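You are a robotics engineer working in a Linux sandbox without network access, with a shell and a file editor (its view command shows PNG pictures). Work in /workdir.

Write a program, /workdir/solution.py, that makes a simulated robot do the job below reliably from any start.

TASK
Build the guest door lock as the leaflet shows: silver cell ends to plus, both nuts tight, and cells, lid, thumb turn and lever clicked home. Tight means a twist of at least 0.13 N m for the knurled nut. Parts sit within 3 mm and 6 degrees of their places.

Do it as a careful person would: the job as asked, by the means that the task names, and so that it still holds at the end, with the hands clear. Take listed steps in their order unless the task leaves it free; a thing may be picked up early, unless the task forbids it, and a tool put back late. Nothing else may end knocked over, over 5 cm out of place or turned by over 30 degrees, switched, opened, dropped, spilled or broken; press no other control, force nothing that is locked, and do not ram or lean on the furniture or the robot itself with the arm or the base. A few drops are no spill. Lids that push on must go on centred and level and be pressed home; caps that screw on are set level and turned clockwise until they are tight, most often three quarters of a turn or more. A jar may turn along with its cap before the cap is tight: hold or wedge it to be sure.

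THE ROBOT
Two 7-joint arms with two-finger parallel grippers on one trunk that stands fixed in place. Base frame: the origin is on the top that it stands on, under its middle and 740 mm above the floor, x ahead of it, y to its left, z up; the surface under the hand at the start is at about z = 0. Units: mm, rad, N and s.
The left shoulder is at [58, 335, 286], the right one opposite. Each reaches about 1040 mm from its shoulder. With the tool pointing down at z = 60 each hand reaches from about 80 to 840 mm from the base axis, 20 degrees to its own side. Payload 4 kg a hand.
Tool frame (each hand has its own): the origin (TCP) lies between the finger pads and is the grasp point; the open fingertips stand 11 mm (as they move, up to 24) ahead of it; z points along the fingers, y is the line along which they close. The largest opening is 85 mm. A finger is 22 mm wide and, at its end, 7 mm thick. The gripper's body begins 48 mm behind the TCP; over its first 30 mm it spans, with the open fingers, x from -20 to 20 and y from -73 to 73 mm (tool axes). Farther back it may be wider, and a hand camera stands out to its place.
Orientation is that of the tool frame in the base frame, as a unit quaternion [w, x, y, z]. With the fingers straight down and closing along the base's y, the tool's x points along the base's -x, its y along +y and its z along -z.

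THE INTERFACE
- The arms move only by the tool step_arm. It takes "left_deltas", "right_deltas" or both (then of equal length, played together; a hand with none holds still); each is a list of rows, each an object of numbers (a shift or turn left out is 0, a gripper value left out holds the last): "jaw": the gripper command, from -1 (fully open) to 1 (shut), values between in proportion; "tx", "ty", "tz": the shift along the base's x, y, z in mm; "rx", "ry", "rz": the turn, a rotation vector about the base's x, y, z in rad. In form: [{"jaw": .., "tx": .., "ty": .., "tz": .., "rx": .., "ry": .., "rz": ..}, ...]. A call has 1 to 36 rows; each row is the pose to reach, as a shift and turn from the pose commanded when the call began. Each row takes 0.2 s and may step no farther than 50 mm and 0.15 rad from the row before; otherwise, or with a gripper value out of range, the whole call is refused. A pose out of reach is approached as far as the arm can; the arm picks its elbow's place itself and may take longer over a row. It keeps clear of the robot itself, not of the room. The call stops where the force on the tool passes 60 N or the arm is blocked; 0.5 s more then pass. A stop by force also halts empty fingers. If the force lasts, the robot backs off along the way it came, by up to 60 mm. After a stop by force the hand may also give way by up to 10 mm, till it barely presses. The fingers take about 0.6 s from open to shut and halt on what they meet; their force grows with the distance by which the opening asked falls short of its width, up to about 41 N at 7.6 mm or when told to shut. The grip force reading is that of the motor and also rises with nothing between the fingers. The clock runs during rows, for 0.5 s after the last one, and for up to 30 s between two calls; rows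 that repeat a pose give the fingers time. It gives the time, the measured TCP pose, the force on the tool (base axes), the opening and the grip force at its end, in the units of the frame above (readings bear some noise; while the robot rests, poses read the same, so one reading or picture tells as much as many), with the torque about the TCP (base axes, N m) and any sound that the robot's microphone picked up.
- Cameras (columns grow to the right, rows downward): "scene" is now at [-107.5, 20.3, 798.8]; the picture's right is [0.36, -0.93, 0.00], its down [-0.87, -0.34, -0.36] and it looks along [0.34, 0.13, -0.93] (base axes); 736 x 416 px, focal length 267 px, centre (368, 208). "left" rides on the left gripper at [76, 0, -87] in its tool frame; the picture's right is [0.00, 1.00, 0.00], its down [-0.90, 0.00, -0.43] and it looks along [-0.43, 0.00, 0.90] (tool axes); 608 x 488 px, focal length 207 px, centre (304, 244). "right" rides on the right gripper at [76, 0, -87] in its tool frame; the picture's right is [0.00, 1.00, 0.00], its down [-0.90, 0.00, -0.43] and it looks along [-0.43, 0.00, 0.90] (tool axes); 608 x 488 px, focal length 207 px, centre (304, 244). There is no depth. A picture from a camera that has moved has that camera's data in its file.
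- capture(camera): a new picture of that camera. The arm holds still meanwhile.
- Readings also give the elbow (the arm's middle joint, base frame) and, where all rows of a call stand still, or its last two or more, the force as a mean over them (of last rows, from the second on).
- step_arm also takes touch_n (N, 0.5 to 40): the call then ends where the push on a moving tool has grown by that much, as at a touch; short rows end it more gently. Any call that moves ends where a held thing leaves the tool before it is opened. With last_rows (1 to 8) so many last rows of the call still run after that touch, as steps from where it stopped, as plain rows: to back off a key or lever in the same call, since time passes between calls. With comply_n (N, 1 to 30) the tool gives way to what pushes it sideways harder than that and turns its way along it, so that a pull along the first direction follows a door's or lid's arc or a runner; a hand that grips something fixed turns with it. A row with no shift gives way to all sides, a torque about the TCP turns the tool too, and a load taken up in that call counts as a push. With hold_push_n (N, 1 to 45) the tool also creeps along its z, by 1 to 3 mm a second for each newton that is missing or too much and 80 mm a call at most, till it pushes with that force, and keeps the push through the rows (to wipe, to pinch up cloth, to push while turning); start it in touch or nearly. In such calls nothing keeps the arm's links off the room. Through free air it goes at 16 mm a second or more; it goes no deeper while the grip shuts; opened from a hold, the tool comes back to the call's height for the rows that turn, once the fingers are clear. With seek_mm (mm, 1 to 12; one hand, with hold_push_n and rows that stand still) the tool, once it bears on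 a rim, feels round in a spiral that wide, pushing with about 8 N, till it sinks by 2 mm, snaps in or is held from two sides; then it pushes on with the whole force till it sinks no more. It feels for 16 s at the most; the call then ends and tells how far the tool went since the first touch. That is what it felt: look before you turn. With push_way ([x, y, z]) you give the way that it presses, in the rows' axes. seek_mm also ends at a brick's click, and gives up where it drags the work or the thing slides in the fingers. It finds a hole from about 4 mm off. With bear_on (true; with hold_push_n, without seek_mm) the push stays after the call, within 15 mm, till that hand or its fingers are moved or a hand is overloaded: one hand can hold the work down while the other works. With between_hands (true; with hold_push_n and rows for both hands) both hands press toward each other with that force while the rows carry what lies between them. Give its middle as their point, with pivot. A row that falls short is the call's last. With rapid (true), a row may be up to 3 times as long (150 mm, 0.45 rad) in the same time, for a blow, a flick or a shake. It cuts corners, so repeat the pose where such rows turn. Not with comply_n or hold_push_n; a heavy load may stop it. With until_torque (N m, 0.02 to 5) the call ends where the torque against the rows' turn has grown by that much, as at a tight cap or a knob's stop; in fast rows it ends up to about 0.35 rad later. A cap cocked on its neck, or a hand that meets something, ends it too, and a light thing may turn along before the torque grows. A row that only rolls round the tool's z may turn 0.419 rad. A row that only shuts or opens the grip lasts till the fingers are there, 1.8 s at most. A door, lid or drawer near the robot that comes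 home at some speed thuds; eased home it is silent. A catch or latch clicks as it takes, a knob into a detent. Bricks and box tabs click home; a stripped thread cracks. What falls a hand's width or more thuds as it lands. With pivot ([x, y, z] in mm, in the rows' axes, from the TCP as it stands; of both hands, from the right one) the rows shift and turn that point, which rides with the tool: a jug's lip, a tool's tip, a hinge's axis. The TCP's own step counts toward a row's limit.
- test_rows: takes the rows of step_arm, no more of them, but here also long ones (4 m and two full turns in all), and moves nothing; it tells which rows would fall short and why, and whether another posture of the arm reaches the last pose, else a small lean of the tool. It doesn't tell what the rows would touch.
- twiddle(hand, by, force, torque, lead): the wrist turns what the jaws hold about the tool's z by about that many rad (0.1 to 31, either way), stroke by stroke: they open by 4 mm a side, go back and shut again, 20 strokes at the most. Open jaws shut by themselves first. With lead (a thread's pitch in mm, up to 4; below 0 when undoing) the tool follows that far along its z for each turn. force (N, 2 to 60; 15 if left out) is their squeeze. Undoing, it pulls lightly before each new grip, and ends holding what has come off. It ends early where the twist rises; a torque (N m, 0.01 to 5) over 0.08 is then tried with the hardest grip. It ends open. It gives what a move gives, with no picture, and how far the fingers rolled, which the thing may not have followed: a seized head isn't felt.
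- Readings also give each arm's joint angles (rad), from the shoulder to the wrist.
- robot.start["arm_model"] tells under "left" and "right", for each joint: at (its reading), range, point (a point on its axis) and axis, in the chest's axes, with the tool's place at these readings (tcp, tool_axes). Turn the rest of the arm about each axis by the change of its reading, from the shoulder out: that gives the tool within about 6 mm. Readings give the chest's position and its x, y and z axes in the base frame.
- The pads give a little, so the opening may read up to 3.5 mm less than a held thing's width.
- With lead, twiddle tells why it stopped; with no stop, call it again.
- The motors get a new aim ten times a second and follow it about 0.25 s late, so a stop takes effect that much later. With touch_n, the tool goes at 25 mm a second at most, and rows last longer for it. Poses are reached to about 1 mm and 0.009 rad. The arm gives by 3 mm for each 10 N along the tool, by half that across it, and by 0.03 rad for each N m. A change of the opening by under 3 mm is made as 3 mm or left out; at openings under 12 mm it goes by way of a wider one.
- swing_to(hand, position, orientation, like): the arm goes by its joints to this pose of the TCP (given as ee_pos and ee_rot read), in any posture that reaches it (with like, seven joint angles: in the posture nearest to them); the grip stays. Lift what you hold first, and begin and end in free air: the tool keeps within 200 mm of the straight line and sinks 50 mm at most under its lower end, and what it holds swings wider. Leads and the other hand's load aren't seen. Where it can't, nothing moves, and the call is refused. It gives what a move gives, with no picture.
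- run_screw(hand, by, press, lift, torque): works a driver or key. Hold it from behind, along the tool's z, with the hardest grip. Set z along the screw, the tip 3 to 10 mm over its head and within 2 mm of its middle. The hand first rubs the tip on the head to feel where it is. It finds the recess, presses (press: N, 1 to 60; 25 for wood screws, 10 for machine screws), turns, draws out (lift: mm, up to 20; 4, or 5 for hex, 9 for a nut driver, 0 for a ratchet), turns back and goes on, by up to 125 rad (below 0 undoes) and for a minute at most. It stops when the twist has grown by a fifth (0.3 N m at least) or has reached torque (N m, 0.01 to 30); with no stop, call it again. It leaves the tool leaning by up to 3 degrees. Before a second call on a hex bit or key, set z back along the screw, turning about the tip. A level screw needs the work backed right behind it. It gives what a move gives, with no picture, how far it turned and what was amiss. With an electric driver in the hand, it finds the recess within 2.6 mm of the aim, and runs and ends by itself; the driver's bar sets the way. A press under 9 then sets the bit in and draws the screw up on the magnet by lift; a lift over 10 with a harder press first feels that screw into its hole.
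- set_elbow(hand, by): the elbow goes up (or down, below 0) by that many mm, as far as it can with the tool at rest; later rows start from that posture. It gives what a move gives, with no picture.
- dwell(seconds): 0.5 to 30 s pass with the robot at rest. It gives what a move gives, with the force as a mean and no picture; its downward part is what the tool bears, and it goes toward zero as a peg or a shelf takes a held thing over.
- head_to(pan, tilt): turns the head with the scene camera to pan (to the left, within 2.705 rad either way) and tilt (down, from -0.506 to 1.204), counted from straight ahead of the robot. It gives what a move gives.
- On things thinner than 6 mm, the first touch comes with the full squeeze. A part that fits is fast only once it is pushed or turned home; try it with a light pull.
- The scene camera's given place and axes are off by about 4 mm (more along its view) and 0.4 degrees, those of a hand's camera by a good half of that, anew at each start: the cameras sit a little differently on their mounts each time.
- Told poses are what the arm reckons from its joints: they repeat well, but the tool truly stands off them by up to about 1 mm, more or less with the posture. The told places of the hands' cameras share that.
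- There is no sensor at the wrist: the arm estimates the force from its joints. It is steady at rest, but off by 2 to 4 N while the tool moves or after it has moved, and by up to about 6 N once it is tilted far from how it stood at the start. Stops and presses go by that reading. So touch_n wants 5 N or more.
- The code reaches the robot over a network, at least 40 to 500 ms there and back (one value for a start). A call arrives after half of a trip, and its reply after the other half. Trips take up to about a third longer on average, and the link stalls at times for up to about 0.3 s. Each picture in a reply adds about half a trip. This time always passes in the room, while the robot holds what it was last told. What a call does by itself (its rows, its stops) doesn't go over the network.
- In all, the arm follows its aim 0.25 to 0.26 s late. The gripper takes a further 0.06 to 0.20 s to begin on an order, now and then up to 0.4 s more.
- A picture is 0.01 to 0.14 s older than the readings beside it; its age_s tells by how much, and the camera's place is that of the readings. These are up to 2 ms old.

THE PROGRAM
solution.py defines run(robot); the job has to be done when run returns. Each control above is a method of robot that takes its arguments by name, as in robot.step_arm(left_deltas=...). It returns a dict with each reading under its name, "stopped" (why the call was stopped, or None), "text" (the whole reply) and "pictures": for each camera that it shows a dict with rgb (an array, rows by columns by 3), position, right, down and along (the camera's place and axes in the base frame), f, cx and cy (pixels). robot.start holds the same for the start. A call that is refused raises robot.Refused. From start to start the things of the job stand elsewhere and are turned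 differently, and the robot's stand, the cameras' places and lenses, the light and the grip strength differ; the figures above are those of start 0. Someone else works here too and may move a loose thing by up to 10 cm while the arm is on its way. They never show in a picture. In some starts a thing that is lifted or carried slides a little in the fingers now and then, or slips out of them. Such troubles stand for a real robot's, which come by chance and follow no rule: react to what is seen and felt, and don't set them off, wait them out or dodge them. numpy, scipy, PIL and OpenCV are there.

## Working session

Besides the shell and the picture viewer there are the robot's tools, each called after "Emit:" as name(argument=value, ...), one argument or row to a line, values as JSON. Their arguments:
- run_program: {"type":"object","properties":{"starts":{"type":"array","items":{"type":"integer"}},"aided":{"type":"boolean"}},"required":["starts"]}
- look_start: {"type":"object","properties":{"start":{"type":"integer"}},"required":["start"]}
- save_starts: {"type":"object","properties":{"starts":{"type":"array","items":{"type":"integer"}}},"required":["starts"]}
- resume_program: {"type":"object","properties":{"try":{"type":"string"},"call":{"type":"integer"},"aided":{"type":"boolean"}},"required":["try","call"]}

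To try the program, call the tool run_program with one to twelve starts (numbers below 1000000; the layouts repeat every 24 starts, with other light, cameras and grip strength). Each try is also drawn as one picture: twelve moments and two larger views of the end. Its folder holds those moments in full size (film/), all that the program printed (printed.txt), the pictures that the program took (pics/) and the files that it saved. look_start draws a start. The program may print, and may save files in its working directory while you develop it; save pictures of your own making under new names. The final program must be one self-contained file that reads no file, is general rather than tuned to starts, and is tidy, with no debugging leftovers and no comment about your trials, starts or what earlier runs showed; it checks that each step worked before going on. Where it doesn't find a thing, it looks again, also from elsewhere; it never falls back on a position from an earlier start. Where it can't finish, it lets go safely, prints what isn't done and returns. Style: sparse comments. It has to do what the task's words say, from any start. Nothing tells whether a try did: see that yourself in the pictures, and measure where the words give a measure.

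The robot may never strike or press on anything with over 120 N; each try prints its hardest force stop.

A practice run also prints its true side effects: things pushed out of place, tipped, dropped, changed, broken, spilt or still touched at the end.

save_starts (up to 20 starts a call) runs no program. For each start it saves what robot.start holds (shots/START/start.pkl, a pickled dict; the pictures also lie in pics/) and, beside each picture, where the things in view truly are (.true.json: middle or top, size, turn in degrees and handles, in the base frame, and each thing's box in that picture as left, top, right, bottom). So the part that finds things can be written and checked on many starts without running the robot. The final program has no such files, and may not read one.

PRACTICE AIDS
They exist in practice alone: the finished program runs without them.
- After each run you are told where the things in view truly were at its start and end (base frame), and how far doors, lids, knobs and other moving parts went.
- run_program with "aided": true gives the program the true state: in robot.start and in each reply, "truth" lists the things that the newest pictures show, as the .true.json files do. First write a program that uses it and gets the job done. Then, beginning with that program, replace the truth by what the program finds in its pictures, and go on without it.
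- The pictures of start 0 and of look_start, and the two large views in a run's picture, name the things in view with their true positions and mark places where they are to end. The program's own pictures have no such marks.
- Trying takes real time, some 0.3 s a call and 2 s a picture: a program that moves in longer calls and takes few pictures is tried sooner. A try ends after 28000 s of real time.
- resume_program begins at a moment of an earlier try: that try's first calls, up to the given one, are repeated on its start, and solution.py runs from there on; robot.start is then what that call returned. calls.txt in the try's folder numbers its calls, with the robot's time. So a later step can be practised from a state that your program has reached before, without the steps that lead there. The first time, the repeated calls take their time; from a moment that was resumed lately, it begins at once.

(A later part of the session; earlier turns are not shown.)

```bash
cd /workdir; cat src/g_arm.py src/h_plan.py
```

```text
# ---------------------------------------------------------------- arms

UPPER_ARM, FOREARM, WRIST_TO_TCP = 421.0, 314.5, 309.5
TRAVEL_Z = 210.0
NUT_PITCH = 0.8
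SWIVELS = sorted(np.linspace(-1.2, 1.2, 13), key=abs)
MAST = np.linspace((0, 0, 0), (-110, 0, 830), 22)


class Trouble(Exception):
    """A step did not work out."""


class NoWay(Trouble):
    """The robot refused a move."""


class Lost(Trouble):
    """A part has to be looked for, near where it last was."""

    def __init__(self, part, why):
        super().__init__(why)
        self.part = part


def unstopped(stopped):
    if stopped:
        raise Trouble(stopped)


def between(a, b, part):
    step = np.r_[b[:3, 3] - a[:3, 3], rotvec(b @ inv(a))] * part
    pose = turn(*step[3:]) @ a
    pose[:3, 3] = a[:3, 3] + step[:3]
    return pose


def line(start, goals, step, angle=0.13):
    poses = []
    for goal in goals:
        length = max(norm(goal[:3, 3] - start[:3, 3]) / step, angle_between(goal, start) / angle)
        count = max(1, int(np.ceil(length)))
        poses += [between(start, goal, (k + 1) / count) for k in range(count)]
        start = goal
    return poses


def aloft(tool):
    return raised(tool, max(0.0, TRAVEL_Z - tool[2, 3]))


def lean(tool):
    return np.arccos(np.clip(-tool[2, 2], -1, 1))


def along_links(points):
    return np.vstack([np.linspace(a, b, 10) for a, b in zip(points, points[1:])])


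class Arm:
    def __init__(self, bench, side):
        self.bench, self.side = bench, side
        self.sign = 1 if side == 'left' else -1
        model = bench.robot.start['arm_model'][side]
        self.shoulder = np.array(bench.reading['chest position']) + [*model['point'][0][:2], model['point'][1][2]]
        self.limits = np.array(model['range'])
        self.signs = np.array([-self.sign, 1, self.sign, 1, self.sign, 1, self.sign])
        self.flange = np.eye(4)
        self.flange[:3, :3] = self.chain(self.joints)[1][:3, :3].T @ self.tool[:3, :3]
        self.camera = SimpleNamespace(pose=MOUNT)
        self.parked = False
        self.load = self.hold = None
        self.heard = ''

    def read(self, name):
        return np.array(self.bench.reading[f'{self.side}_{name}'], float)

    @property
    def tool(self):
        pose = shift(*self.read('ee_pos'))
        pose[:3, :3] = Rotation.from_quat(np.roll(self.read('ee_rot'), -1)).as_matrix()
        return pose

    @property
    def joints(self):
        return self.read('joint angles')

    @property
    def opening(self):
        return float(self.read('opening'))

    @property
    def hand(self):
        return Thing('hand', self.tool, gripper(round(self.opening, 1)))

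    @property
    def links(self):
        points = self.chain(self.joints)[0]
        return [Thing('link', shift(*a) @ tilted(b - a), Shape([post(0, 0, 56, (-50, norm(b - a) + 50), 'white', 0)]))
                for a, b in zip(points[:2], points[1:])]

    def chain(self, joints):
        """Shoulder, elbow, wrist and TCP at these joint angles, and the tool's pose."""
        q = joints * self.signs
        pose, points = shift(*self.shoulder), [self.shoulder]
        for k, length in enumerate((UPPER_ARM, FOREARM, WRIST_TO_TCP)):
            pose = pose @ turn(z=q[2 * k]) @ turn(y=q[2 * k + 1]) @ shift(z=length)
            points.append(pose[:3, 3])
        return np.array(points), pose @ turn(z=q[6]) @ self.flange

    def span(self, tool):
        return norm(tool[:3, 3] - WRIST_TO_TCP * tool[:3, 2] - self.shoulder)

    def solve(self, tool, swivel):
        """Joint angles for a pose, with the elbow swung by that angle from its highest place."""
        wrist = tool[:3, 3] - WRIST_TO_TCP * tool[:3, 2] - self.shoulder
        span, way = np.clip(norm(wrist), 200, 734), unit(wrist)
        along = (UPPER_ARM ** 2 - FOREARM ** 2 + span ** 2) / (2 * span)
        side = unit(np.cross(UP, way))
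        out = np.cos(swivel) * np.cross(way, side) + np.sin(swivel) * side
        elbow = along * way + np.sqrt(UPPER_ARM ** 2 - along ** 2) * out
        frame, q = np.eye(4), []
        for k, link in enumerate((elbow, wrist - elbow, tool[:3, 2])):
            x, y, z = unit(link) @ frame[:3, :3]
            roll, bend = np.arctan2(y, x), np.arccos(np.clip(z, -1, 1))
            if k == 0 and abs(bend) < 0.02:
                roll = np.arctan2(way[1], way[0])
            if k != 1 and np.cos(roll - (np.arctan2(way[1], way[0]) if k == 0 else 0)) < -0.3:
                roll, bend = wrap(roll + pi), -bend
            frame = frame @ turn(z=roll) @ turn(y=bend)
            q += [roll, bend]
        return np.r_[q, yaw_of(inv(frame) @ tool @ inv(self.flange))] * self.signs

    def allows(self, joints):
        """Within the joints' ranges, clear of the mast, and the elbow no farther out than shoulder or wrist."""
        slack = np.minimum(joints - self.limits[:, 0], self.limits[:, 1] - joints)
        if (slack < [0.2, 0.1, 0.2, 0.02, 0.2, 0.08, 0.25]).any():
            return False
        points = self.chain(joints)[0]
        shoulder, elbow, wrist, _ = self.sign * points[:, 1]
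        return elbow < max(shoulder, wrist) + 2 and cdist(along_links(points)[:-3], MAST).min() > 100

    def posture(self, *tools):
        """Joint angles for the first pose, with a swivel that suits all of them, and how awkward that is."""
        spans = [self.span(tool) for tool in tools]
        slack = min(min(spans) - 250, 724 - max(spans))
        if slack > 0:
            for swivel in SWIVELS:
                if all(self.allows(self.solve(tool, swivel)) for tool in tools):
                    joints = self.solve(tools[0], swivel)
                    strain = np.maximum(np.abs(joints[[2, 3, 6]]) - [0.4, 2.3, 2.2], 0) @ [1, 10, 1]
                    return joints, max(0, 1 - slack / 40) + swivel ** 2 + strain
        return None, np.inf

    def joints_for(self, *tools):
        joints = self.posture(*tools)[0]
        if joints is None:
            raise NoWay('out of reach')
        return joints

    def call(self, name, **args):
        try:
            reply = self.bench.reading = getattr(self.bench.robot, name)(**args)
        except self.bench.robot.Refused as refusal:
            raise NoWay(str(refusal)) from None
        self.heard += reply['text']
        self.parked = False
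        if self.load:
            self.load.pose = self.tool @ self.hold
            if 'left the tool' in (reply['stopped'] or '') or self.opening < 1.5:
                part, self.load = self.load, None
                raise Lost(part, 'it slipped out')
        return reply['stopped']

    def rows(self, poses, opening=None, **options):
        """Runs through the poses, one to a row. Returns why it stopped, if it did."""
        start, stopped = self.tool, None
        while poses and not stopped:
            batch, poses, rows = poses[:36], poses[36:], []
            for pose in batch:
                step = np.r_[pose[:3, 3] - start[:3, 3], rotvec(pose @ inv(start))]
                rows.append(dict(zip(('tx', 'ty', 'tz', 'rx', 'ry', 'rz'), map(float, step))))
                if opening is not None:
                    rows[-1]['jaw'] = float(np.clip(1 - opening / 42.5, -1, 1))
            stopped = self.call('step_arm', **{self.side + '_deltas': rows}, **options)
            start = batch[-1]
        return stopped

    def move(self, *goals, step=40.0, rest=0, opening=None, **options):
        return self.rows(line(self.tool, goals, step) + [goals[-1]] * rest, opening, **options)

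    def set_jaws(self, opening):
        return self.rows([self.tool] * 3, opening)

    def reach(self, goal, step):
        """Moves to a pose and takes out what it falls short by."""
        for _ in range(3):
            unstopped(self.move(goal, step=step))
            if norm((self.tool - goal)[:3, 3] * [1, 1, 0.25]) < 0.4:
                break
        if norm((self.tool - goal)[:3, 3]) > 3:
            raise NoWay('the arm falls short')

    def lower(self, tool, force):
        """Goes straight down until it pushes with that force. Tells how far over the pose it ends."""
        self.move(raised(self.tool, min(0, tool[2, 3] - self.tool[2, 3]) - force - 4), step=3, touch_n=force)
        return self.tool[2, 3] - tool[2, 3]

    def seek(self):
        self.rows([self.tool] * 5, hold_push_n=10, seek_mm=4, push_way=[0, 0, -1])

    def screw(self, angle, torque):
        """Turns what lies between the jaws, a few strokes at a time. Tells why it ended, and how far it turned."""
        way, turned = float(np.sign(angle)), 0.0
        for _ in range(int(abs(angle) / 4)):
            stopped = self.call('twiddle', hand=self.side, by=5.2 * way, force=20, torque=torque, lead=NUT_PITCH * way) or ''
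            turned += abs(self.bench.reading.get('fingers rolled') or 0)
            trace('    joints', self.joints, self.read('elbow'), turned)  # dbg
            if turned > abs(angle) or any(words in stopped for words in ('torque asked for', 'nothing', 'off')):
                break
            self.call('set_elbow', hand=self.side, by=200)
            trace('    joints', self.joints, self.read('elbow'))  # dbg
        return stopped, turned

    @property
    def clicked(self):
        return 'snap' in self.heard or 'click' in self.heard

    def click(self, tool):
        """Presses down until something clicks home."""
        for force in (30, 38):
            height = self.lower(tool, force)
            trace('  click', force, round(height, 1), [l for l in self.heard.split('\n') if 'heard' in l])  # dbg
            if self.clicked:
                return height < 3
        return False

    def let_go(self, opening):
        self.load = None
        self.set_jaws(max(opening, self.opening))
        unstopped(self.move(raised(self.tool, 25), step=6))

    def swing(self, tool, joints, splits=2):
        quaternion = np.roll(Rotation.from_matrix(tool[:3, :3]).as_quat(), 1)
        try:
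            unstopped(self.call('swing_to', hand=self.side, position=tool[:3, 3].tolist(),
                                orientation=quaternion.tolist(), like=joints.tolist()))
        except NoWay:
            if not splits:
                raise
            halfway = (self.joints + joints) / 2
            self.swing(aloft(self.chain(halfway)[1]), halfway, 0)
            self.swing(tool, joints, splits - 1)

    def roll(self, angle):
        """Turns the last joint alone; in rows, the elbow would swing out."""
        self.swing(self.tool @ turn(z=angle * self.signs[6]), self.joints + angle * np.eye(7)[6], 0)

    def rise(self):
        if self.tool[2, 3] < TRAVEL_Z - 5:
            unstopped(self.move(aloft(self.tool)))

    def park(self):
        """Goes up high over its own base, where the other arm passes under it."""
        if not self.parked:
            self.rise()
            joints = np.array([-0.2 * self.sign, 0.08, 0, 0.85, 0, 1.55, 0]) * self.signs
            joints[6] = np.clip(self.joints[6], -1.6, 1.6)
            self.swing(self.chain(joints)[1], joints)
            self.parked = True

    def look(self):
        return View(self.bench.robot.capture(camera=self.side)['pictures'][self.side], self.bench, self)

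# ---------------------------------------------------------------- grips

# A way to hold a part: the tool's pose in the part's frame.
Grip = namedtuple('Grip', 'tool width cost')
# A grip at one place, for one arm. The part's pose there is the like-looking one that the grip is meant for.
Way = namedtuple('Way', 'cost arm grip part tool opening joints')


def pinch(x, y, z, width, depth, cost=0.0, frame=np.eye(4)):
    """Grips that close along the frame's y on a point, with the fingertips about depth past it."""
    return [Grip(shift(x, y, z) @ frame @ turn(y=pitch) @ DOWN @ turn(z=flip)
                 @ shift(slide, 0, depth - less - tip_reach(width)), width, cost + 0.6 * less + 0.04 * slide ** 2)
            for pitch in radians(range(-180, 180, 15)) for flip in (0, pi)
            for less in np.linspace(0, min(depth - 1.5, 5), 3) for slide in (0, -4, 4, -7, 7)]


def by_corners(z, width):
    """Grips with the corners of the fingertips, for a pin that lies flat."""
    return [Grip(shift(1.3 - width / 2, 0, z) @ turn(y=pi / 4) @ DOWN @ shift(x=-11) @ turn(z=flip)
                 @ shift(z=-tip_reach(width)), width, 1) for flip in (0, pi)]


ACROSS = turn(z=pi / 2)
GRIPS = {
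    'cassette': pinch(0, 0, 9, 40, 3.8),
    'board': pinch(0, 0, 8.5, 17.8, 4, frame=ACROSS) + pinch(0, 0, 9.5, 19.6, 3, 0.7),
    'spindle': pinch(0, 0, 60, 8, 10) + by_corners(58, 8),
    'tailpiece': pinch(0, 0, 47, 6, 9) + by_corners(46, 6),
    'holder': [g for x in (0, -18, 18, -35, 35) for g in pinch(2.5 + x, 0, 8.5, 44, 3.5, abs(x) / 15)],
    'cell': [g for x in (0, -10, 10) for g in pinch(x, 0, 7, 14, 3, abs(x) / 10)]
    + pinch(0, 0, 7, 50, 4.5, 2, ACROSS) + [g for s in SIGNS for g in pinch(0, 0, 7, 51.5, 4.5, 5, turn(z=s * 1.3))],
    'cover': [g for x in (0, -25, 25, -50, 50, -68, 68, -82, 82) for g in pinch(x, 0, 15, 56, 9, (x / 25) ** 2)],
    'nut': pinch(0, 0, 7, 17.6, 4.5),
    'lid': [g for x in (0, -20, 20, -40, 40) for g in pinch(x, 0, 15, 56, 9, abs(x) / 15)],
    'thumb turn': pinch(0, 0, 14, 12.2, 6) + pinch(0, 0, 14, 34, 6, 2, ACROSS),
    'lever': [g for y in (28, 42, 80) for g in pinch(0, y, 38.7, 19.6, 7, (y - 28) / 12, ACROSS)]
    + [g for y in (45, 75, 90) for g in pinch(0, y, 38.5, 12.5, 7, y / 60, turn(x=pi / 2))],
}


def tilt_cost(tool):
    return 7 * lean(tool) ** 2


class Station:
    """A pose at which a part is to be taken or left."""

    def __init__(self, bench, part, pose, spares, most_lean=0.9):
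        self.bench, self.part, self.spares = bench, part, spares
        self.poses = pose @ np.array(alike(part.kind))
        self.most_lean = most_lean
        self.found, self.crowded = {}, {}

    def upright(self, grip):
        """The part's poses for which the tool points well down and closes about level."""
        tools = self.poses @ grip.tool
        good = (-tools[:, 2, 2] > np.cos(self.most_lean)) & (np.abs(tools[:, 2, 1]) < 0.25)
        return [(k, self.poses[k], tools[k]) for k in np.flatnonzero(good)]

    def least(self, grip):
        return min((tilt_cost(tool) for *_, tool in self.upright(grip)), default=np.inf)

    def ways(self, arm, grip):
        key = arm.side, id(grip)
        if key not in self.found:
            self.found[key] = []
            for k, pose, tool in self.upright(grip):
                joints, cost = arm.posture(aloft(tool), tool)
                if joints is None or self.bench.shunned(arm, tool):
                    continue
                if (k, id(grip)) not in self.crowded:
                    self.crowded[k, id(grip)] = self.room(tool, grip)
                crowding, opening = self.crowded[k, id(grip)]
                if crowding < np.inf:
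                    self.found[key].append(Way(cost + crowding + tilt_cost(tool), arm, grip, pose, tool, opening, joints))
        return self.found[key]

    def room(self, tool, grip):
        """The opening for which the fingers have most room, after its cost."""
        crowding = lambda opening: self.bench.crowding(tool, opening, self.part)
        shut, openings = crowding(grip.width), [min(85.0, grip.width + spare) for spare in self.spares]
        if shut == np.inf or self.part.shape.distance(apply(grip.tool, gripper(openings[-1]).skin)).min() < 0:
            return np.inf, None
        return min((max(shut, crowding(opening)) + n, opening) for n, opening in enumerate(openings))


def best_ways(arms, grips, *stations, count=1, limit=np.inf):
    """The cheapest ways through all the stations with one grip, as (cost, ways)."""
    found = []
    bounds = [(grip.cost + sum(s.least(grip) for s in stations), grip) for grip in grips]
    for bound, grip in sorted(bounds, key=lambda pair: pair[0]):
        if bound >= (found[count - 1][0] if len(found) >= count else limit):
            break
        for arm in arms:
            if all(station.ways(arm, grip) for station in stations):
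                for ways in itertools.product(*[station.ways(arm, grip) for station in stations]):
                    rolls = np.abs(np.diff([arm.joints[6]] + [way.joints[6] for way in ways]))
                    cost = grip.cost + 0.7 * arm.parked + sum(way.cost for way in ways) + 0.15 * rolls.sum()
                    if cost < limit:
                        found.append((cost, ways))
        found = sorted(found, key=lambda pair: pair[0])[:count]
    return found


def plan_handover(arms, grips, source, target):
    """Ways to take a part with one arm and leave it with the other, and its pose in the air between."""
    best = np.inf, None
    for giver, taker in (arms, arms[::-1]):
        takes, leaves = best_ways([giver], grips, source, count=30), best_ways([taker], grips, target, count=10)
        pairs = [(a + b, first, second) for a, (first,) in takes for b, (second,) in leaves]
        for cost, first, second in sorted(pairs, key=lambda pair: pair[0]):
            if cost >= best[0]:
                break
            hands = [Thing('hand', w.grip.tool, gripper(min(85.0, w.grip.width + 24))) for w in (first, second)]
            if hands[0].gap(hands[1].skin, 30) < 28:
                continue
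            down = unit(first.grip.tool[:3, 2] + second.grip.tool[:3, 2])
            level = turn(*Rotation.align_vectors([-UP], [down])[0].as_rotvec())
            for yaw in np.linspace(-pi, pi, 24, False):
                air = flat(400, 0, 250, yaw) @ level @ shift(*-(first.grip.tool + second.grip.tool)[:3, 3] / 2)
                postures = [w.arm.posture(air @ w.grip.tool) for w in (first, second)]
                total = cost + sum(p[1] for p in postures)
                if total < np.inf:
                    links = [along_links(w.arm.chain(p[0])[0])[:-4] for w, p in zip((first, second), postures)]
                    total += 2 + 2 * giver.sign * (air @ first.grip.tool)[1, 2]
                    if total < best[0] and cdist(*links).min() > 150:
                        best = total, (first, air, second)
    return best


def lay_downs(part):
    """The poses in which a part may be let go. From the tilted ones it tips over."""
    now, turnable = part.pose[2, :3], part.kind not in ('lever', *PINS)
    for up in RESTS[part.kind][:None if turnable and now[2] < 0.9 else 1]:
        yield raised(lying(part.kind, up), 0.5)
        if turnable and abs(now @ unit(up)) < 0.5:
            yield raised(lying(part.kind, unit(up) + 0.42 * now), 2)


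def plan_detour(bench, grips, source, target):
    """Ways to lay a part down elsewhere, or another way up, so that it is easier to fit from there."""
    part, arms = source.part, bench.arms
    takes = {}
    for _, (way,) in best_ways(arms, grips, source, count=1000):
        tool = way.grip.tool
        takes.setdefault((way.arm, tool[:3, 3] @ tool[:3, 2] // 2.5, *tool[:3, :3].round(1).flat), way.grip)
    takes, options = list(takes.values())[:40], []
    for (x, y), held in itertools.product(bench.free_spots(part), lay_downs(part)):
        rest = settled(part.kind, held)
        period = 2 * pi / (FOLDS.get(part.kind, 1) if abs(held[2, 2]) > 0.99 else 1)
        for yaw in np.arange(0, period - 0.01, pi / 4):
            place = flat(x, y, 0, yaw)
            if bench.has_room(part, place @ rest):
                options += [(cost + 8 * lean(rest @ DOWN), ways, place @ rest) for cost, ways
                            in best_ways(arms, takes, source, Station(bench, part, place @ held, (6,)))]
    best = np.inf, None
    for cost, ways, pose in sorted(options, key=lambda option: option[0])[:8]:
        onward = best_ways(arms, grips, Station(bench, part, pose, (14,)), target, limit=12)
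        best = min(best, (cost + (onward[0][0] if onward else 12), ways), key=lambda pair: pair[0])
    return best
```

```bash
cd /workdir; cat src/k_bench.py src/m_search.py
```

```text
# ---------------------------------------------------------------- the bench

CORNER, CELL, CELLS = np.array([-150.0, -1100.0]), 5.0, (210, 400)
TALLEST = 340.0
GROUND = np.dstack([np.dstack(np.indices(CELLS)) * CELL + CORNER + CELL / 2, np.zeros(CELLS)])


def cells_of(points):
    return tuple(np.clip((points[:, :2] - CORNER) / CELL, 0, np.array(CELLS) - 1).astype(int).T)


def tips(tool, opening):
    return tool @ shift(z=tip_reach(opening))


class Bench:
    """What stands where, and the ways between it."""

    def __init__(self, robot):
        self.robot, self.reading = robot, robot.start
        self.arms = [Arm(self, side) for side in ('left', 'right')]
        self.body = Thing('body', np.eye(4), Shape(
            [post(*arm.shoulder[:2], 52, (0, 350), 'white') for arm in self.arms]
            + [post(0, 0, 56, (0, 120), 'grey'), box((-60, 60), 32, (0, 400), 'grey')]))
        self.door, self.fitted, self.loose = None, [], []
        self.missing = [Thing(kind, None) for kind in KIT]
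        self.clutter = np.zeros(CELLS)  # how deep a place lies within things that are not of the kit
        self.fixtures = np.zeros(CELLS, bool)  # where the large ones of these stand
        self.bad_tools = []

    @property
    def middle(self):
        return self.door.pose[:3, 3] if self.door else np.array([300.0, 0, 0])

    def things(self, *but):
        return [t for t in [self.door] + self.fitted + self.loose if t and t not in but]

    def other(self, arm):
        return self.arms[arm is self.arms[0]]

    def shunned(self, arm, tool):
        return any(arm is a and norm(tool[:3, 3] - t[:3, 3]) < 12 and angle_between(tool, t) < 0.2
                   for a, t in self.bad_tools)

    def crowding(self, tool, opening, *but):
        """How near the hand comes to things at this pose, as a cost."""
        points = apply(tool, gripper(round(opening, 1)).skin)
        gaps = np.array([t.gap(points, 8) for t in self.things(*but) if norm(t.middle - tool[:3, 3]) < 400] + [8])
        body = self.body.gap(points, 30)
        if gaps.min() < 0.7 or points[:, 2].min() < 1 or body < 6:
            return np.inf
        return 2 * ((1 - gaps / 8) ** 2).sum() + 2 * (1 - body / 30) + self.buried(points) / 8

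    def buried(self, points):
        """How far the points lie under a safe height over the clutter."""
        depth = self.clutter[cells_of(points)]
        return (np.minimum(2 * depth + 50, TALLEST) - points[:, 2])[depth > 0].max(initial=0)

    def over_fixtures(self, tool):
        return self.fixtures[cells_of(apply(tool, gripper(85.0).skin))].any()

    def relief(self, *but):
        """A map of the heights of everything on the bench."""
        heights = np.minimum(2 * self.clutter + 20 * (self.clutter > 0), TALLEST)
        for thing in self.things(*but):
            points = thing.skin
            np.maximum.at(heights, cells_of(points), points[:, 2])
        return maximum_filter(heights, 3)

    def free_spots(self, part):
        """Clear places on the bench, near the part and in easy reach."""
        points = GROUND.reshape(-1, 3)
        free = (self.relief(part) == 0) & (self.body.shape.distance(points) > 40).reshape(CELLS)
        room = distance_transform_edt(free).ravel() * CELL
        stretch = np.maximum(np.abs(cdist(points[:, :2], [arm.shoulder[:2] for arm in self.arms]) - 440) - 150, 0)
        merit = np.minimum(room, part.shape.radius + 60) - 0.1 * norm(points - part.middle, axis=1)
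        merit -= 0.4 * np.maximum(150 - points[:, 0], 0) + 1000 * (room < part.shape.radius / 2 + 12)
        spots = []
        for far in [stretch.min(1)] * 3 + [stretch.max(1)] * 3:
            spots.append(points[(merit - far).argmax(), :2])
            merit[norm(points[:, :2] - spots[-1], axis=1) < 100] = -np.inf
        return spots

    def has_room(self, part, pose):
        points = apply(pose, part.shape.skin)
        return not self.clutter[cells_of(points)].any() and all(t.gap(points) > 12 for t in self.things(part))

    def go_over(self, arm, tool):
        """Brings the empty hand to the travel height over a pose."""
        self.other(arm).park()
        joints = arm.joints_for(aloft(tool), tool)
        arm.rise()
        if np.abs(joints - arm.joints).max() < 0.25:
            return unstopped(arm.move(aloft(tool)))
        path = [arm.chain(q)[1] for q in np.linspace(arm.joints, joints, 12)[1:-1]]
        if any(self.buried(apply(pose, gripper(85.0).skin)) or self.over_fixtures(pose) for pose in path):
            arm.park()
        arm.swing(aloft(tool), joints)

    def carry(self, arm, goal):
        """Takes the load to a pose, low over what lies on the way. It is turned half way there."""
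        self.other(arm).park()
        first, last = arm.joints, arm.joints_for(goal)
        route = lambda a, b, count: [arm.chain(q)[1] for q in np.linspace(a, b, count)]
        path = route(first, last, 20)
        spin = sum(rotvec(inv(a) @ b)[2] for a, b in zip(path, path[1:])) * arm.signs[6]
        before, after = (first + last) / 2, (first + last) / 2
        if abs(spin) > 0.35:
            before[6], after[6] = np.clip(before[6] + np.array([-spin, spin]) / 2, -2.9, 2.9)
        count = len(line(path[0], path[1:], 2.0, np.inf)) // 20 + 2
        path = route(first, before, count) + route(before, after, 15) + route(after, last, count)
        heights = maximum_filter(self.relief(arm.load), 7).clip(28)
        points = np.vstack([gripper(round(arm.opening)).skin[::3], apply(arm.hold, arm.load.shape.skin)])
        needs = []
        for pose in path:
            world = apply(pose, points)
            needs.append(min(300, pose[2, 3] + 12 + (heights[cells_of(world)] - world[:, 2]).max()))
        needs = np.r_[max(needs[0], arm.tool[2, 3] + 20), needs[1:count], max(needs[count:-count]), needs[-count:]]
        needs[-1] = max(needs[-1], goal[2, 3])
        rows = np.arange(len(needs))
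        levels = (maximum_filter(needs, 3) - 14 * np.abs(rows - rows[:, None])).max(1)
        there, on_from = ([raised(pose, z - pose[2, 3]) for pose, z in zip(path[part], levels[part])]
                          for part in (slice(count), slice(-count, None)))
        up = raised(arm.tool, levels[0] - arm.tool[2, 3])
        poses = line(arm.tool, [up], 12) + line(up, there[1:], 45)
        if after[6] != before[6]:
            unstopped(arm.rows(poses))
            arm.roll(after[6] - before[6])
            poses = []
        poses += line(poses[-1] if poses else arm.tool, on_from[1:], 45) + line(on_from[-1], [goal], 15)
        unstopped(arm.rows(poses + [goal] * 2))

    def look_from(self, arm, tool):
        self.go_over(arm, tool)
        unstopped(arm.move(tool, rest=2, opening=85))
        return arm.look()

    def viewpoint(self, arms, x, y, z, yaws):
        """The easiest arm and tool pose for a picture of that spot."""
        best = np.inf, None, None
        for (rank, yaw), arm in itertools.product(enumerate(yaws), arms):
            tool = flat(x, y, z, yaw) @ DOWN @ shift(x=-40)
            cost = arm.posture(aloft(tool), tool)[1] + 0.4 * rank + norm(tool[:2, 3] - arm.shoulder[:2]) / 500
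            if cost < best[0] and not self.over_fixtures(tool):
                cost += 3 * self.crowding(tool, 85.0)
                best = min(best, (cost, arm, tool), key=lambda entry: entry[0])
        return best[1:]

# ---------------------------------------------------------------- keeping track of things

SURE, LIKELY = 1.2, 0.7
GLANCES = np.array([0, 0.6, -0.6, 1.2, -1.2, 1.6, -1.6])


def turned(thing, angle, axis=Z):
    """The thing, turned about one of its own axes."""
    centre = thing.shape.middle + [2.5 * (thing.kind == 'holder'), 0, 0]
    return Thing(thing.kind, thing.pose @ shift(*centre) @ turn(*angle * axis) @ shift(*-centre))


def best_of(thing, canvases):
    """The pictures that show most of a thing."""
    counts = np.array([len(canvas.gains(thing)[0]) for canvas in canvases])
    return [canvases[k] for k in np.argsort(-counts)[:4] if counts[k] >= counts.max() / 6]


class Lookout(Bench):
    def canvases(self, views, *but):
        return [Canvas(view, self.things(*but)) for view in views]

    def base_of(self, thing):
        """What the thing stands in or on, if anything."""
        kind, place = STANDS.get(thing.kind, (None, None))
        return next((t for t in self.loose if t.kind == kind and abs(thing.pose[2, 2]) > 0.9
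                     and t.gap(thing.skin) < 1), None)

    def riders(self, base):
        return [t for t in self.loose if self.base_of(t) is base]

    def forget(self, thing):
        for gone in [t for t in self.loose if t is thing] + self.riders(thing):
            self.loose.remove(gone)
            self.missing.append(gone)

    def note(self, thing):
        self.missing.remove(thing)
        self.loose.append(thing)
        near = norm(GROUND - thing.middle, axis=2) < thing.shape.radius + 20
        if self.clutter[near].max(initial=0) < thing.shape.radius + 15:
            self.clutter[near] = 0

    def match(self, thing, canvases, *but):
        """How well the pictures bear a thing out, up to 2."""
        edges = edge_support(thing, [canvas.view for canvas in canvases], self.things(thing, *but))
        thing.dbg = colour_match(thing, canvases), edges, strangeness(thing, canvases)  # dbg
        if thing.kind in STANDS and abs(thing.pose[2, 2]) > 0.9:
            return 3 * edges
        return colour_match(thing, canvases) + edges - strangeness(thing, canvases)

    def orient(self, thing, canvases):
        """Turns a thing whose ends differ the way that the pictures show. Tells whether it was otherwise."""
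        count = {'board': 4, 'holder': 2, 'cell': 2, 'cover': 2, 'lid': 2}.get(thing.kind, 1)
        if count == 1:
            return False
        options = [turned(thing, 2 * pi * k / count) for k in range(count)]
        scores = np.array([lettering(t, [c.view for c in canvases]) if t.kind == 'lid' else self.match(t, canvases, thing)
                           for t in options])
        thing.margin = np.diff(np.sort(scores)[-2:])[0]  # dbg
        scores[0] += 0.003
        thing.pose = options[scores.argmax()].pose
        return scores.argmax() > 0

    def examine(self, thing, canvases, give=0.0):
        """Fits a lying thing to the pictures that show most of it. Its height may be off by give."""
        canvases = best_of(thing, canvases)
        views, others = [canvas.view for canvas in canvases], self.things(thing)
        frame, tilt = shift(*thing.middle), give / thing.shape.radius
        span = max(8, thing.shape.radius / 6)
        sweep(thing, views, others, frame, (span, span, 0, 0, 0, min(0.2, span / thing.shape.radius)))
        for _ in range(2):
            fit([thing], views, others, [play(thing, frame, (5, 5, 0.2 + give), (tilt, tilt, 0.2))], (4, 3, 2, 1.5))
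            if not self.orient(thing, canvases) and not give:
                break
        if thing.kind == 'cell':
            thing.pose = turned(thing, -np.arctan2(*thing.pose[2, 1:3]), X).pose
        return self.match(thing, canvases)

    def floor_under(self, points):
        """The heights of what lies under the points."""
        eye = points.mean(0) + 1e6 * UP
        rays = (points - eye) / norm(points - eye, axis=1)[:, None]
        far = eye[2] / -rays[:, 2]
        for thing in self.things():
            met, reach, *_ = thing.cast(eye, rays, far)
            far[met] = reach
        return eye[2] + far * rays[:, 2]

    def resting(self, kind, pose):
        """The poses in which a thing might come to rest there, each with how far its height is in doubt."""
        points = apply(pose, SHAPES[kind].skin)
        floor, centre = self.floor_under(points), points.mean(0)
        levels = np.unique(np.percentile(floor, (10, 70), method='nearest').round())
        found = [(raised(pose, level - points[:, 2].min()), 0) for level in levels]
        if 1 < np.ptp(floor) < SHAPES[kind].radius / 2:
            x, y, _ = (points - centre).T
            rise, *tilts = linprog([1, 2, 2, 2, 2], -np.c_[np.ones(len(x)), y, -x, -y, x], points[:, 2] - floor,
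                                   bounds=[(None, None)] + [(0, 0.3)] * 4).x
            tilt = turn(tilts[0] - tilts[2], tilts[1] - tilts[3])
            found.append((shift(*centre + rise * UP) @ tilt @ shift(*-centre) @ pose, 2))
        return found

    def sightings(self, kind, canvases, ground, fresh):
        """Where a thing seems to be, as (match, thing), best first. While fresh, things lie as they were laid out."""
        base, place = STANDS.get(kind, (None, None))
        stands = [Thing(kind, t.pose @ same @ place) for t in self.loose if t.kind == base for same in alike(base)]
        found = [(self.match(t, best_of(t, canvases)), t) for t in stands]
        ups = RESTS[kind][:(kind not in PINS) + (kind == 'lever') if fresh else None]
        count = 2 + 2 * sum(t.kind == kind for t in self.missing)
        seeds = sorted([s for up in ups for s in likely_poses(kind, up, canvases, ground, count)], key=lambda s: -s[0])
        for score, seed in seeds[:count + len(ups)]:
            centre = apply(seed, SHAPES[kind].middle)
            if score < max(0.0, 0.3 * seeds[0][0]) or self.fixtures[cells_of(centre[None])]:
                continue
            spins = 10 if SHAPES[kind].radius < 25 and abs(seed[2, 2]) < 0.9 else 1
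            for yaw in np.linspace(0, 2 * pi, spins, False):
                for pose, give in self.resting(kind, flat(*centre, yaw) @ shift(*-centre) @ seed):
                    guess = Thing(kind, pose)
                    found.append((self.examine(guess, canvases, give) - 0.03 * give, guess))
        found.sort(key=lambda pair: -pair[0])
        self.log.append((kind, fresh, [(q, t, 0) for q, t in found]))  # dbg
        return [(match, t) for k, (match, t) in enumerate(found) if all(t.gap(u.skin) > 0 for _, u in found[:k])]

    def ground(self, centre, reach):
        """A grid of points around a centre, on top of what is known to lie there."""
        axes = [np.arange(c - r, c + r, 3.0) for c, r in zip(centre[:2], np.broadcast_to(reach, 2))]
        plan = np.stack(np.meshgrid(*axes, indexing='ij'), -1)
        heights = minimum_filter(self.relief(), 5) * (self.clutter == 0)
        return np.dstack([plan, heights[cells_of(plan.reshape(-1, 2))].reshape(plan.shape[:2])])

    def search(self, canvases, centre, reach, fresh=False):
        """Finds what is missing within reach of a point, the sure and large things first. Returns the doubtful."""
        while canvases:
            ground, kinds = self.ground(centre, reach), [t.kind for t in self.missing]
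            seen = {kind: self.sightings(kind, canvases, ground, fresh) for kind in dict.fromkeys(kinds)}
            pool = [pair for kind, found in seen.items() for pair in found[:kinds.count(kind)] if pair[0] > LIKELY]
            if not pool:
                return seen
            least, taken = min(SURE, max(match for match, _ in pool) - 0.15), []
            for match, guess in sorted(pool, key=lambda pair: -pair[1].shape.radius):
                if match > least and all(t.gap(guess.skin) > 3 for t in taken):
                    thing = next(t for t in self.missing if t.kind == guess.kind)
                    thing.pose = guess.pose
                    thing.dbg, thing.margin = guess.dbg, getattr(guess, 'margin', 9)  # dbg
                    self.note(thing)
                    taken.append(thing)
            for canvas in canvases:
                canvas.paint(*taken)
        return {}

    def map_clutter(self, canvases):
        """Marks the ground that nothing known explains. Returns the large patches of it, with what lies behind them."""
        points = GROUND.reshape(-1, 3)
        odd, weights = np.zeros(len(points)), np.full(len(points), 0.01)
        for canvas in canvases:
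            seen, at, weight = canvas.locate(points)
            odd[seen] += weight * (1 - canvas.explained[at])
            weights[seen] += weight
        odd = cv2.morphologyEx(np.uint8(odd > 0.6 * weights).reshape(CELLS), cv2.MORPH_OPEN, np.ones((3, 3)))
        _, labels, stats, _ = cv2.connectedComponentsWithStats(odd)
        large = np.uint8(odd * (stats[labels, cv2.CC_STAT_AREA] > 600))
        centre, size = ((self.middle[:2] - CORNER) / CELL)[::-1], CELLS[::-1]
        behind = np.maximum.accumulate(cv2.warpPolar(large, (300, 720), centre, 300, cv2.WARP_FILL_OUTLIERS), 1)
        behind = cv2.warpPolar(behind, size, centre, 300, cv2.WARP_INVERSE_MAP | cv2.WARP_FILL_OUTLIERS)
        self.clutter = CELL * distance_transform_edt(odd | behind)
        return (large | behind) > 0

    def overview(self, pan=0.0):
        for arm in self.arms:
            arm.park()
        self.robot.head_to(pan=pan, tilt=1.1)
        return View(self.robot.capture(camera='scene')['pictures']['scene'], self)

    def find_door(self):
        for pan in (0.0, -0.5, 0.5):
            view = self.overview(pan)
            canvases, found = self.canvases([view]), []
            for (_, pose), flip in itertools.product(likely_poses('door', Z, canvases, GROUND + 25 * UP, 2), (0, pi)):
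                door = Thing('door', raised(pose, -25) @ turn(z=flip))
                sweep(door, [view], [], door.pose, (20, 20, 0, 0, 0, 0.08))
                fit([door], [view], [], [play(door, door.pose, (10, 10, 0.1), (0, 0, 0.1))])
                found.append((colour_match(door, canvases) + edge_support(door, [view], []), door))
            match, door = max(found, key=lambda pair: pair[0])
            if match > 1:
                self.door = door
                return view
        raise Trouble('the door is not to be seen')

    def view_door(self, arm):
        """Poses for pictures of the door at four turns of the hand."""
        door, tools = self.door, []
        for quarter, wanted in enumerate((40, -110, -70, 80)):
            yaw = yaw_of(door.pose) + quarter * pi / 2
            for x in sorted(np.arange(-180, 181, 20), key=lambda x: abs(x - wanted)):
                tool = self.viewpoint([arm], *apply(door.pose, (x, 0, 0))[:2], 150, (yaw, yaw + 0.5, yaw - 0.5))[1]
                if tool is not None:
                    tools.append(tool)
                    break
        return tools

    def calibrate(self, views):
        """Finds the door, and where the cameras truly sit on the hands."""
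        door, hands = self.door, [v.hand for v in views]
        plays = lambda: ([play(door, door.pose, (10, 10, 0.3), (0, 0, 0.05))]
                         + [play(arm.camera, MOUNT, (2, 2, 3), 0.004) for arm in self.arms])
        sweep(door, views, [], door.pose, (18, 18, 0, 0, 0, 0.04), 19)
        for _ in range(3):
            fit([door] + hands, views, [], plays(), (8, 6, 5, 4))
        fit([door] + hands, views, [], plays() + [play(hand, hand.pose, 0.4, 0.001) for hand in hands])
        print('door', door.pose[:3, 3], np.degrees(yaw_of(door.pose)), edge_support(door, views, []), *[untwist(inv(MOUNT) @ arm.camera.pose) * [1, 1, 1, 1e3, 1e3, 1e3] for arm in self.arms])  # dbg

    def pictures(self, stops):
        """Pictures from these (arm, tool pose) pairs, as far as they can be reached."""
        views, stops = [], [(arm, tool) for arm, tool in stops if arm]
        for arm, tool in sorted(stops, key=lambda s: (s[0].parked, s[0].sign, s[0].posture(aloft(s[1]), s[1])[0][6])):
            with contextlib.suppress(Trouble):
                views.append(self.look_from(arm, tool))
        return views

    def tour(self, spots, z):
        """Stops for pictures of spots, given from the door. The hand looks at the far ones from beyond them."""
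        return [self.viewpoint(self.arms, *self.middle[:2] + (x, y), z, pi * (x > 0) + GLANCES) for x, y in spots]

    def survey(self):
        overview = self.find_door()
        stops = self.tour(itertools.product((190, -120), (-460, -230, 230, 460)), 230)
        stops += [(arm, tool) for arm in self.arms for tool in self.view_door(arm)]
        self.map_clutter(self.canvases([overview]))
        views = self.pictures(stops)
        self.calibrate(views)
        for _ in range(2):
            rests = [t for t in self.loose if t.kind == 'rest']
            for thing in [t for t in self.loose if t.kind in GRIPS and any(rest.gap(t.skin) < 3 for rest in rests)]:
                self.forget(thing)
            canvases = self.canvases(views)
            self.search(canvases, self.middle + (40, 0, 0), (350, 650), fresh=True)
        self.fixtures = self.map_clutter(canvases)
        print('missing', [t.kind for t in self.missing], 'weak', [(t.kind, round(float(sum(t.dbg[:2]) - t.dbg[2]), 2)) for t in self.loose if sum(t.dbg[:2]) - t.dbg[2] < 0.9 and t.kind not in STANDS])  # dbg

    def close_ups(self, point, z, yaw):
        """Pictures of a point from two opposite sides, with the hand at that height where it can be."""
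        at_hand, stops = [arm for arm in self.arms if not arm.parked], []
        for yaws in (yaw + GLANCES, yaw + pi + GLANCES):
            tries = itertools.product((0, 0.2, 0.4), (at_hand, self.arms), (z, z + 45, TRAVEL_Z))
            found = (self.viewpoint(arms, *(point + inward * (self.middle - point))[:2], height, yaws)
                     for inward, arms, height in tries)
            stops.append(next((stop for stop in found if stop[0]), (None, None)))
        return self.pictures(stops)

    def look_round(self, point):
        """Searches near a point, and takes a closer look at what it finds."""
        trace('look near', point)  # dbg
        before, views = list(self.loose), self.close_ups(point, 170, 0)
        self.search(self.canvases(views), point, 170)
        for thing in [t for t in self.loose if t not in before and t.kind in GRIPS and not self.base_of(t)]:
            trace('  found', thing.kind, thing.middle, 'up', thing.pose[2, :3], np.array(thing.dbg), SPY.off(thing))  # dbg
            self.forget(thing)
            views += self.close_ups(thing.middle, thing.skin[:, 2].max() + 70, pi / 2)
            self.search(self.canvases(views), thing.middle, 40 + thing.shape.radius)
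            for t in self.loose[-1:]: trace('  closer', t.kind, t.middle, 'up', t.pose[2, :3], np.array(t.dbg), SPY.off(t))  # dbg

    def hunt(self, kind):
        """The loose things of a kind. Failing any, it looks all over the bench."""
        known = lambda: [t for t in self.loose if t.kind == kind]
        for offset, z in ((0, 210), (60, 170), (-60, 170)):
            if known():
                break
            trace('look all over', kind)  # dbg
            spots = itertools.product((170 + offset / 2, -140 + offset), np.linspace(-480, 480, 5) + offset)
            canvases = self.canvases(self.pictures(self.tour(spots, z)))
            doubtful = [t for _, t in self.search(canvases, self.middle, (400, 700)).get(kind, [])[:2]]
            for lead in known() + doubtful + [t for t in self.missing if t.kind == kind and t.pose is not None]:
                if lead in self.loose or not known():
                    self.forget(lead)
                    self.look_round(lead.middle)
        if not known():
            raise Trouble(f'the {kind} is not to be found')
        return known()

    def confirm(self, part, view):
        """Fits a part to a close picture, and looks for neighbours that have gone. Tells whether all is as it was."""
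        canvas, = self.canvases([view])
        gone = [t for t in self.loose if canvas.lacks(t)]
        for thing in gone:
            trace('gone', thing.kind, thing.middle)  # dbg
            self.forget(thing)
        if gone:
            self.search(self.canvases([view]), part.middle, 250)
            return False
        base = self.base_of(part) or part
        first, riders = base.pose, self.riders(base)
        self.forget(base)
        canvases = self.canvases([view])
        match = self.examine(base, canvases, 2.0 * (self.floor_under(base.skin).max() > 1))
        others = self.sightings(base.kind, canvases, self.ground(base.middle, 130), False)
        trace('  confirm', base.kind, round(float(match), 2), np.array(base.dbg), untwist(inv(first) @ base.pose)[[0, 1, 2, 5]], [round(float(q), 2) for q, _ in others[:2]], SPY.off(base))  # dbg
        if others and others[0][0] > max(match + 0.2, LIKELY + 0.1):
            match, base.pose = others[0][0], others[0][1].pose
        if match < LIKELY / 2:
            raise Lost(part, 'it is not where it was')
        self.note(base)
        for rider in riders:
            rider.pose = base.pose @ inv(first) @ rider.pose
            self.note(rider)
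        if base is not part and self.match(part, canvases) < 0.4:
            raise Lost(part, 'it is not where it was')
        return norm((base.pose - first)[:3, 3]) < 5 and angle_between(base.pose, first) < 0.25
```

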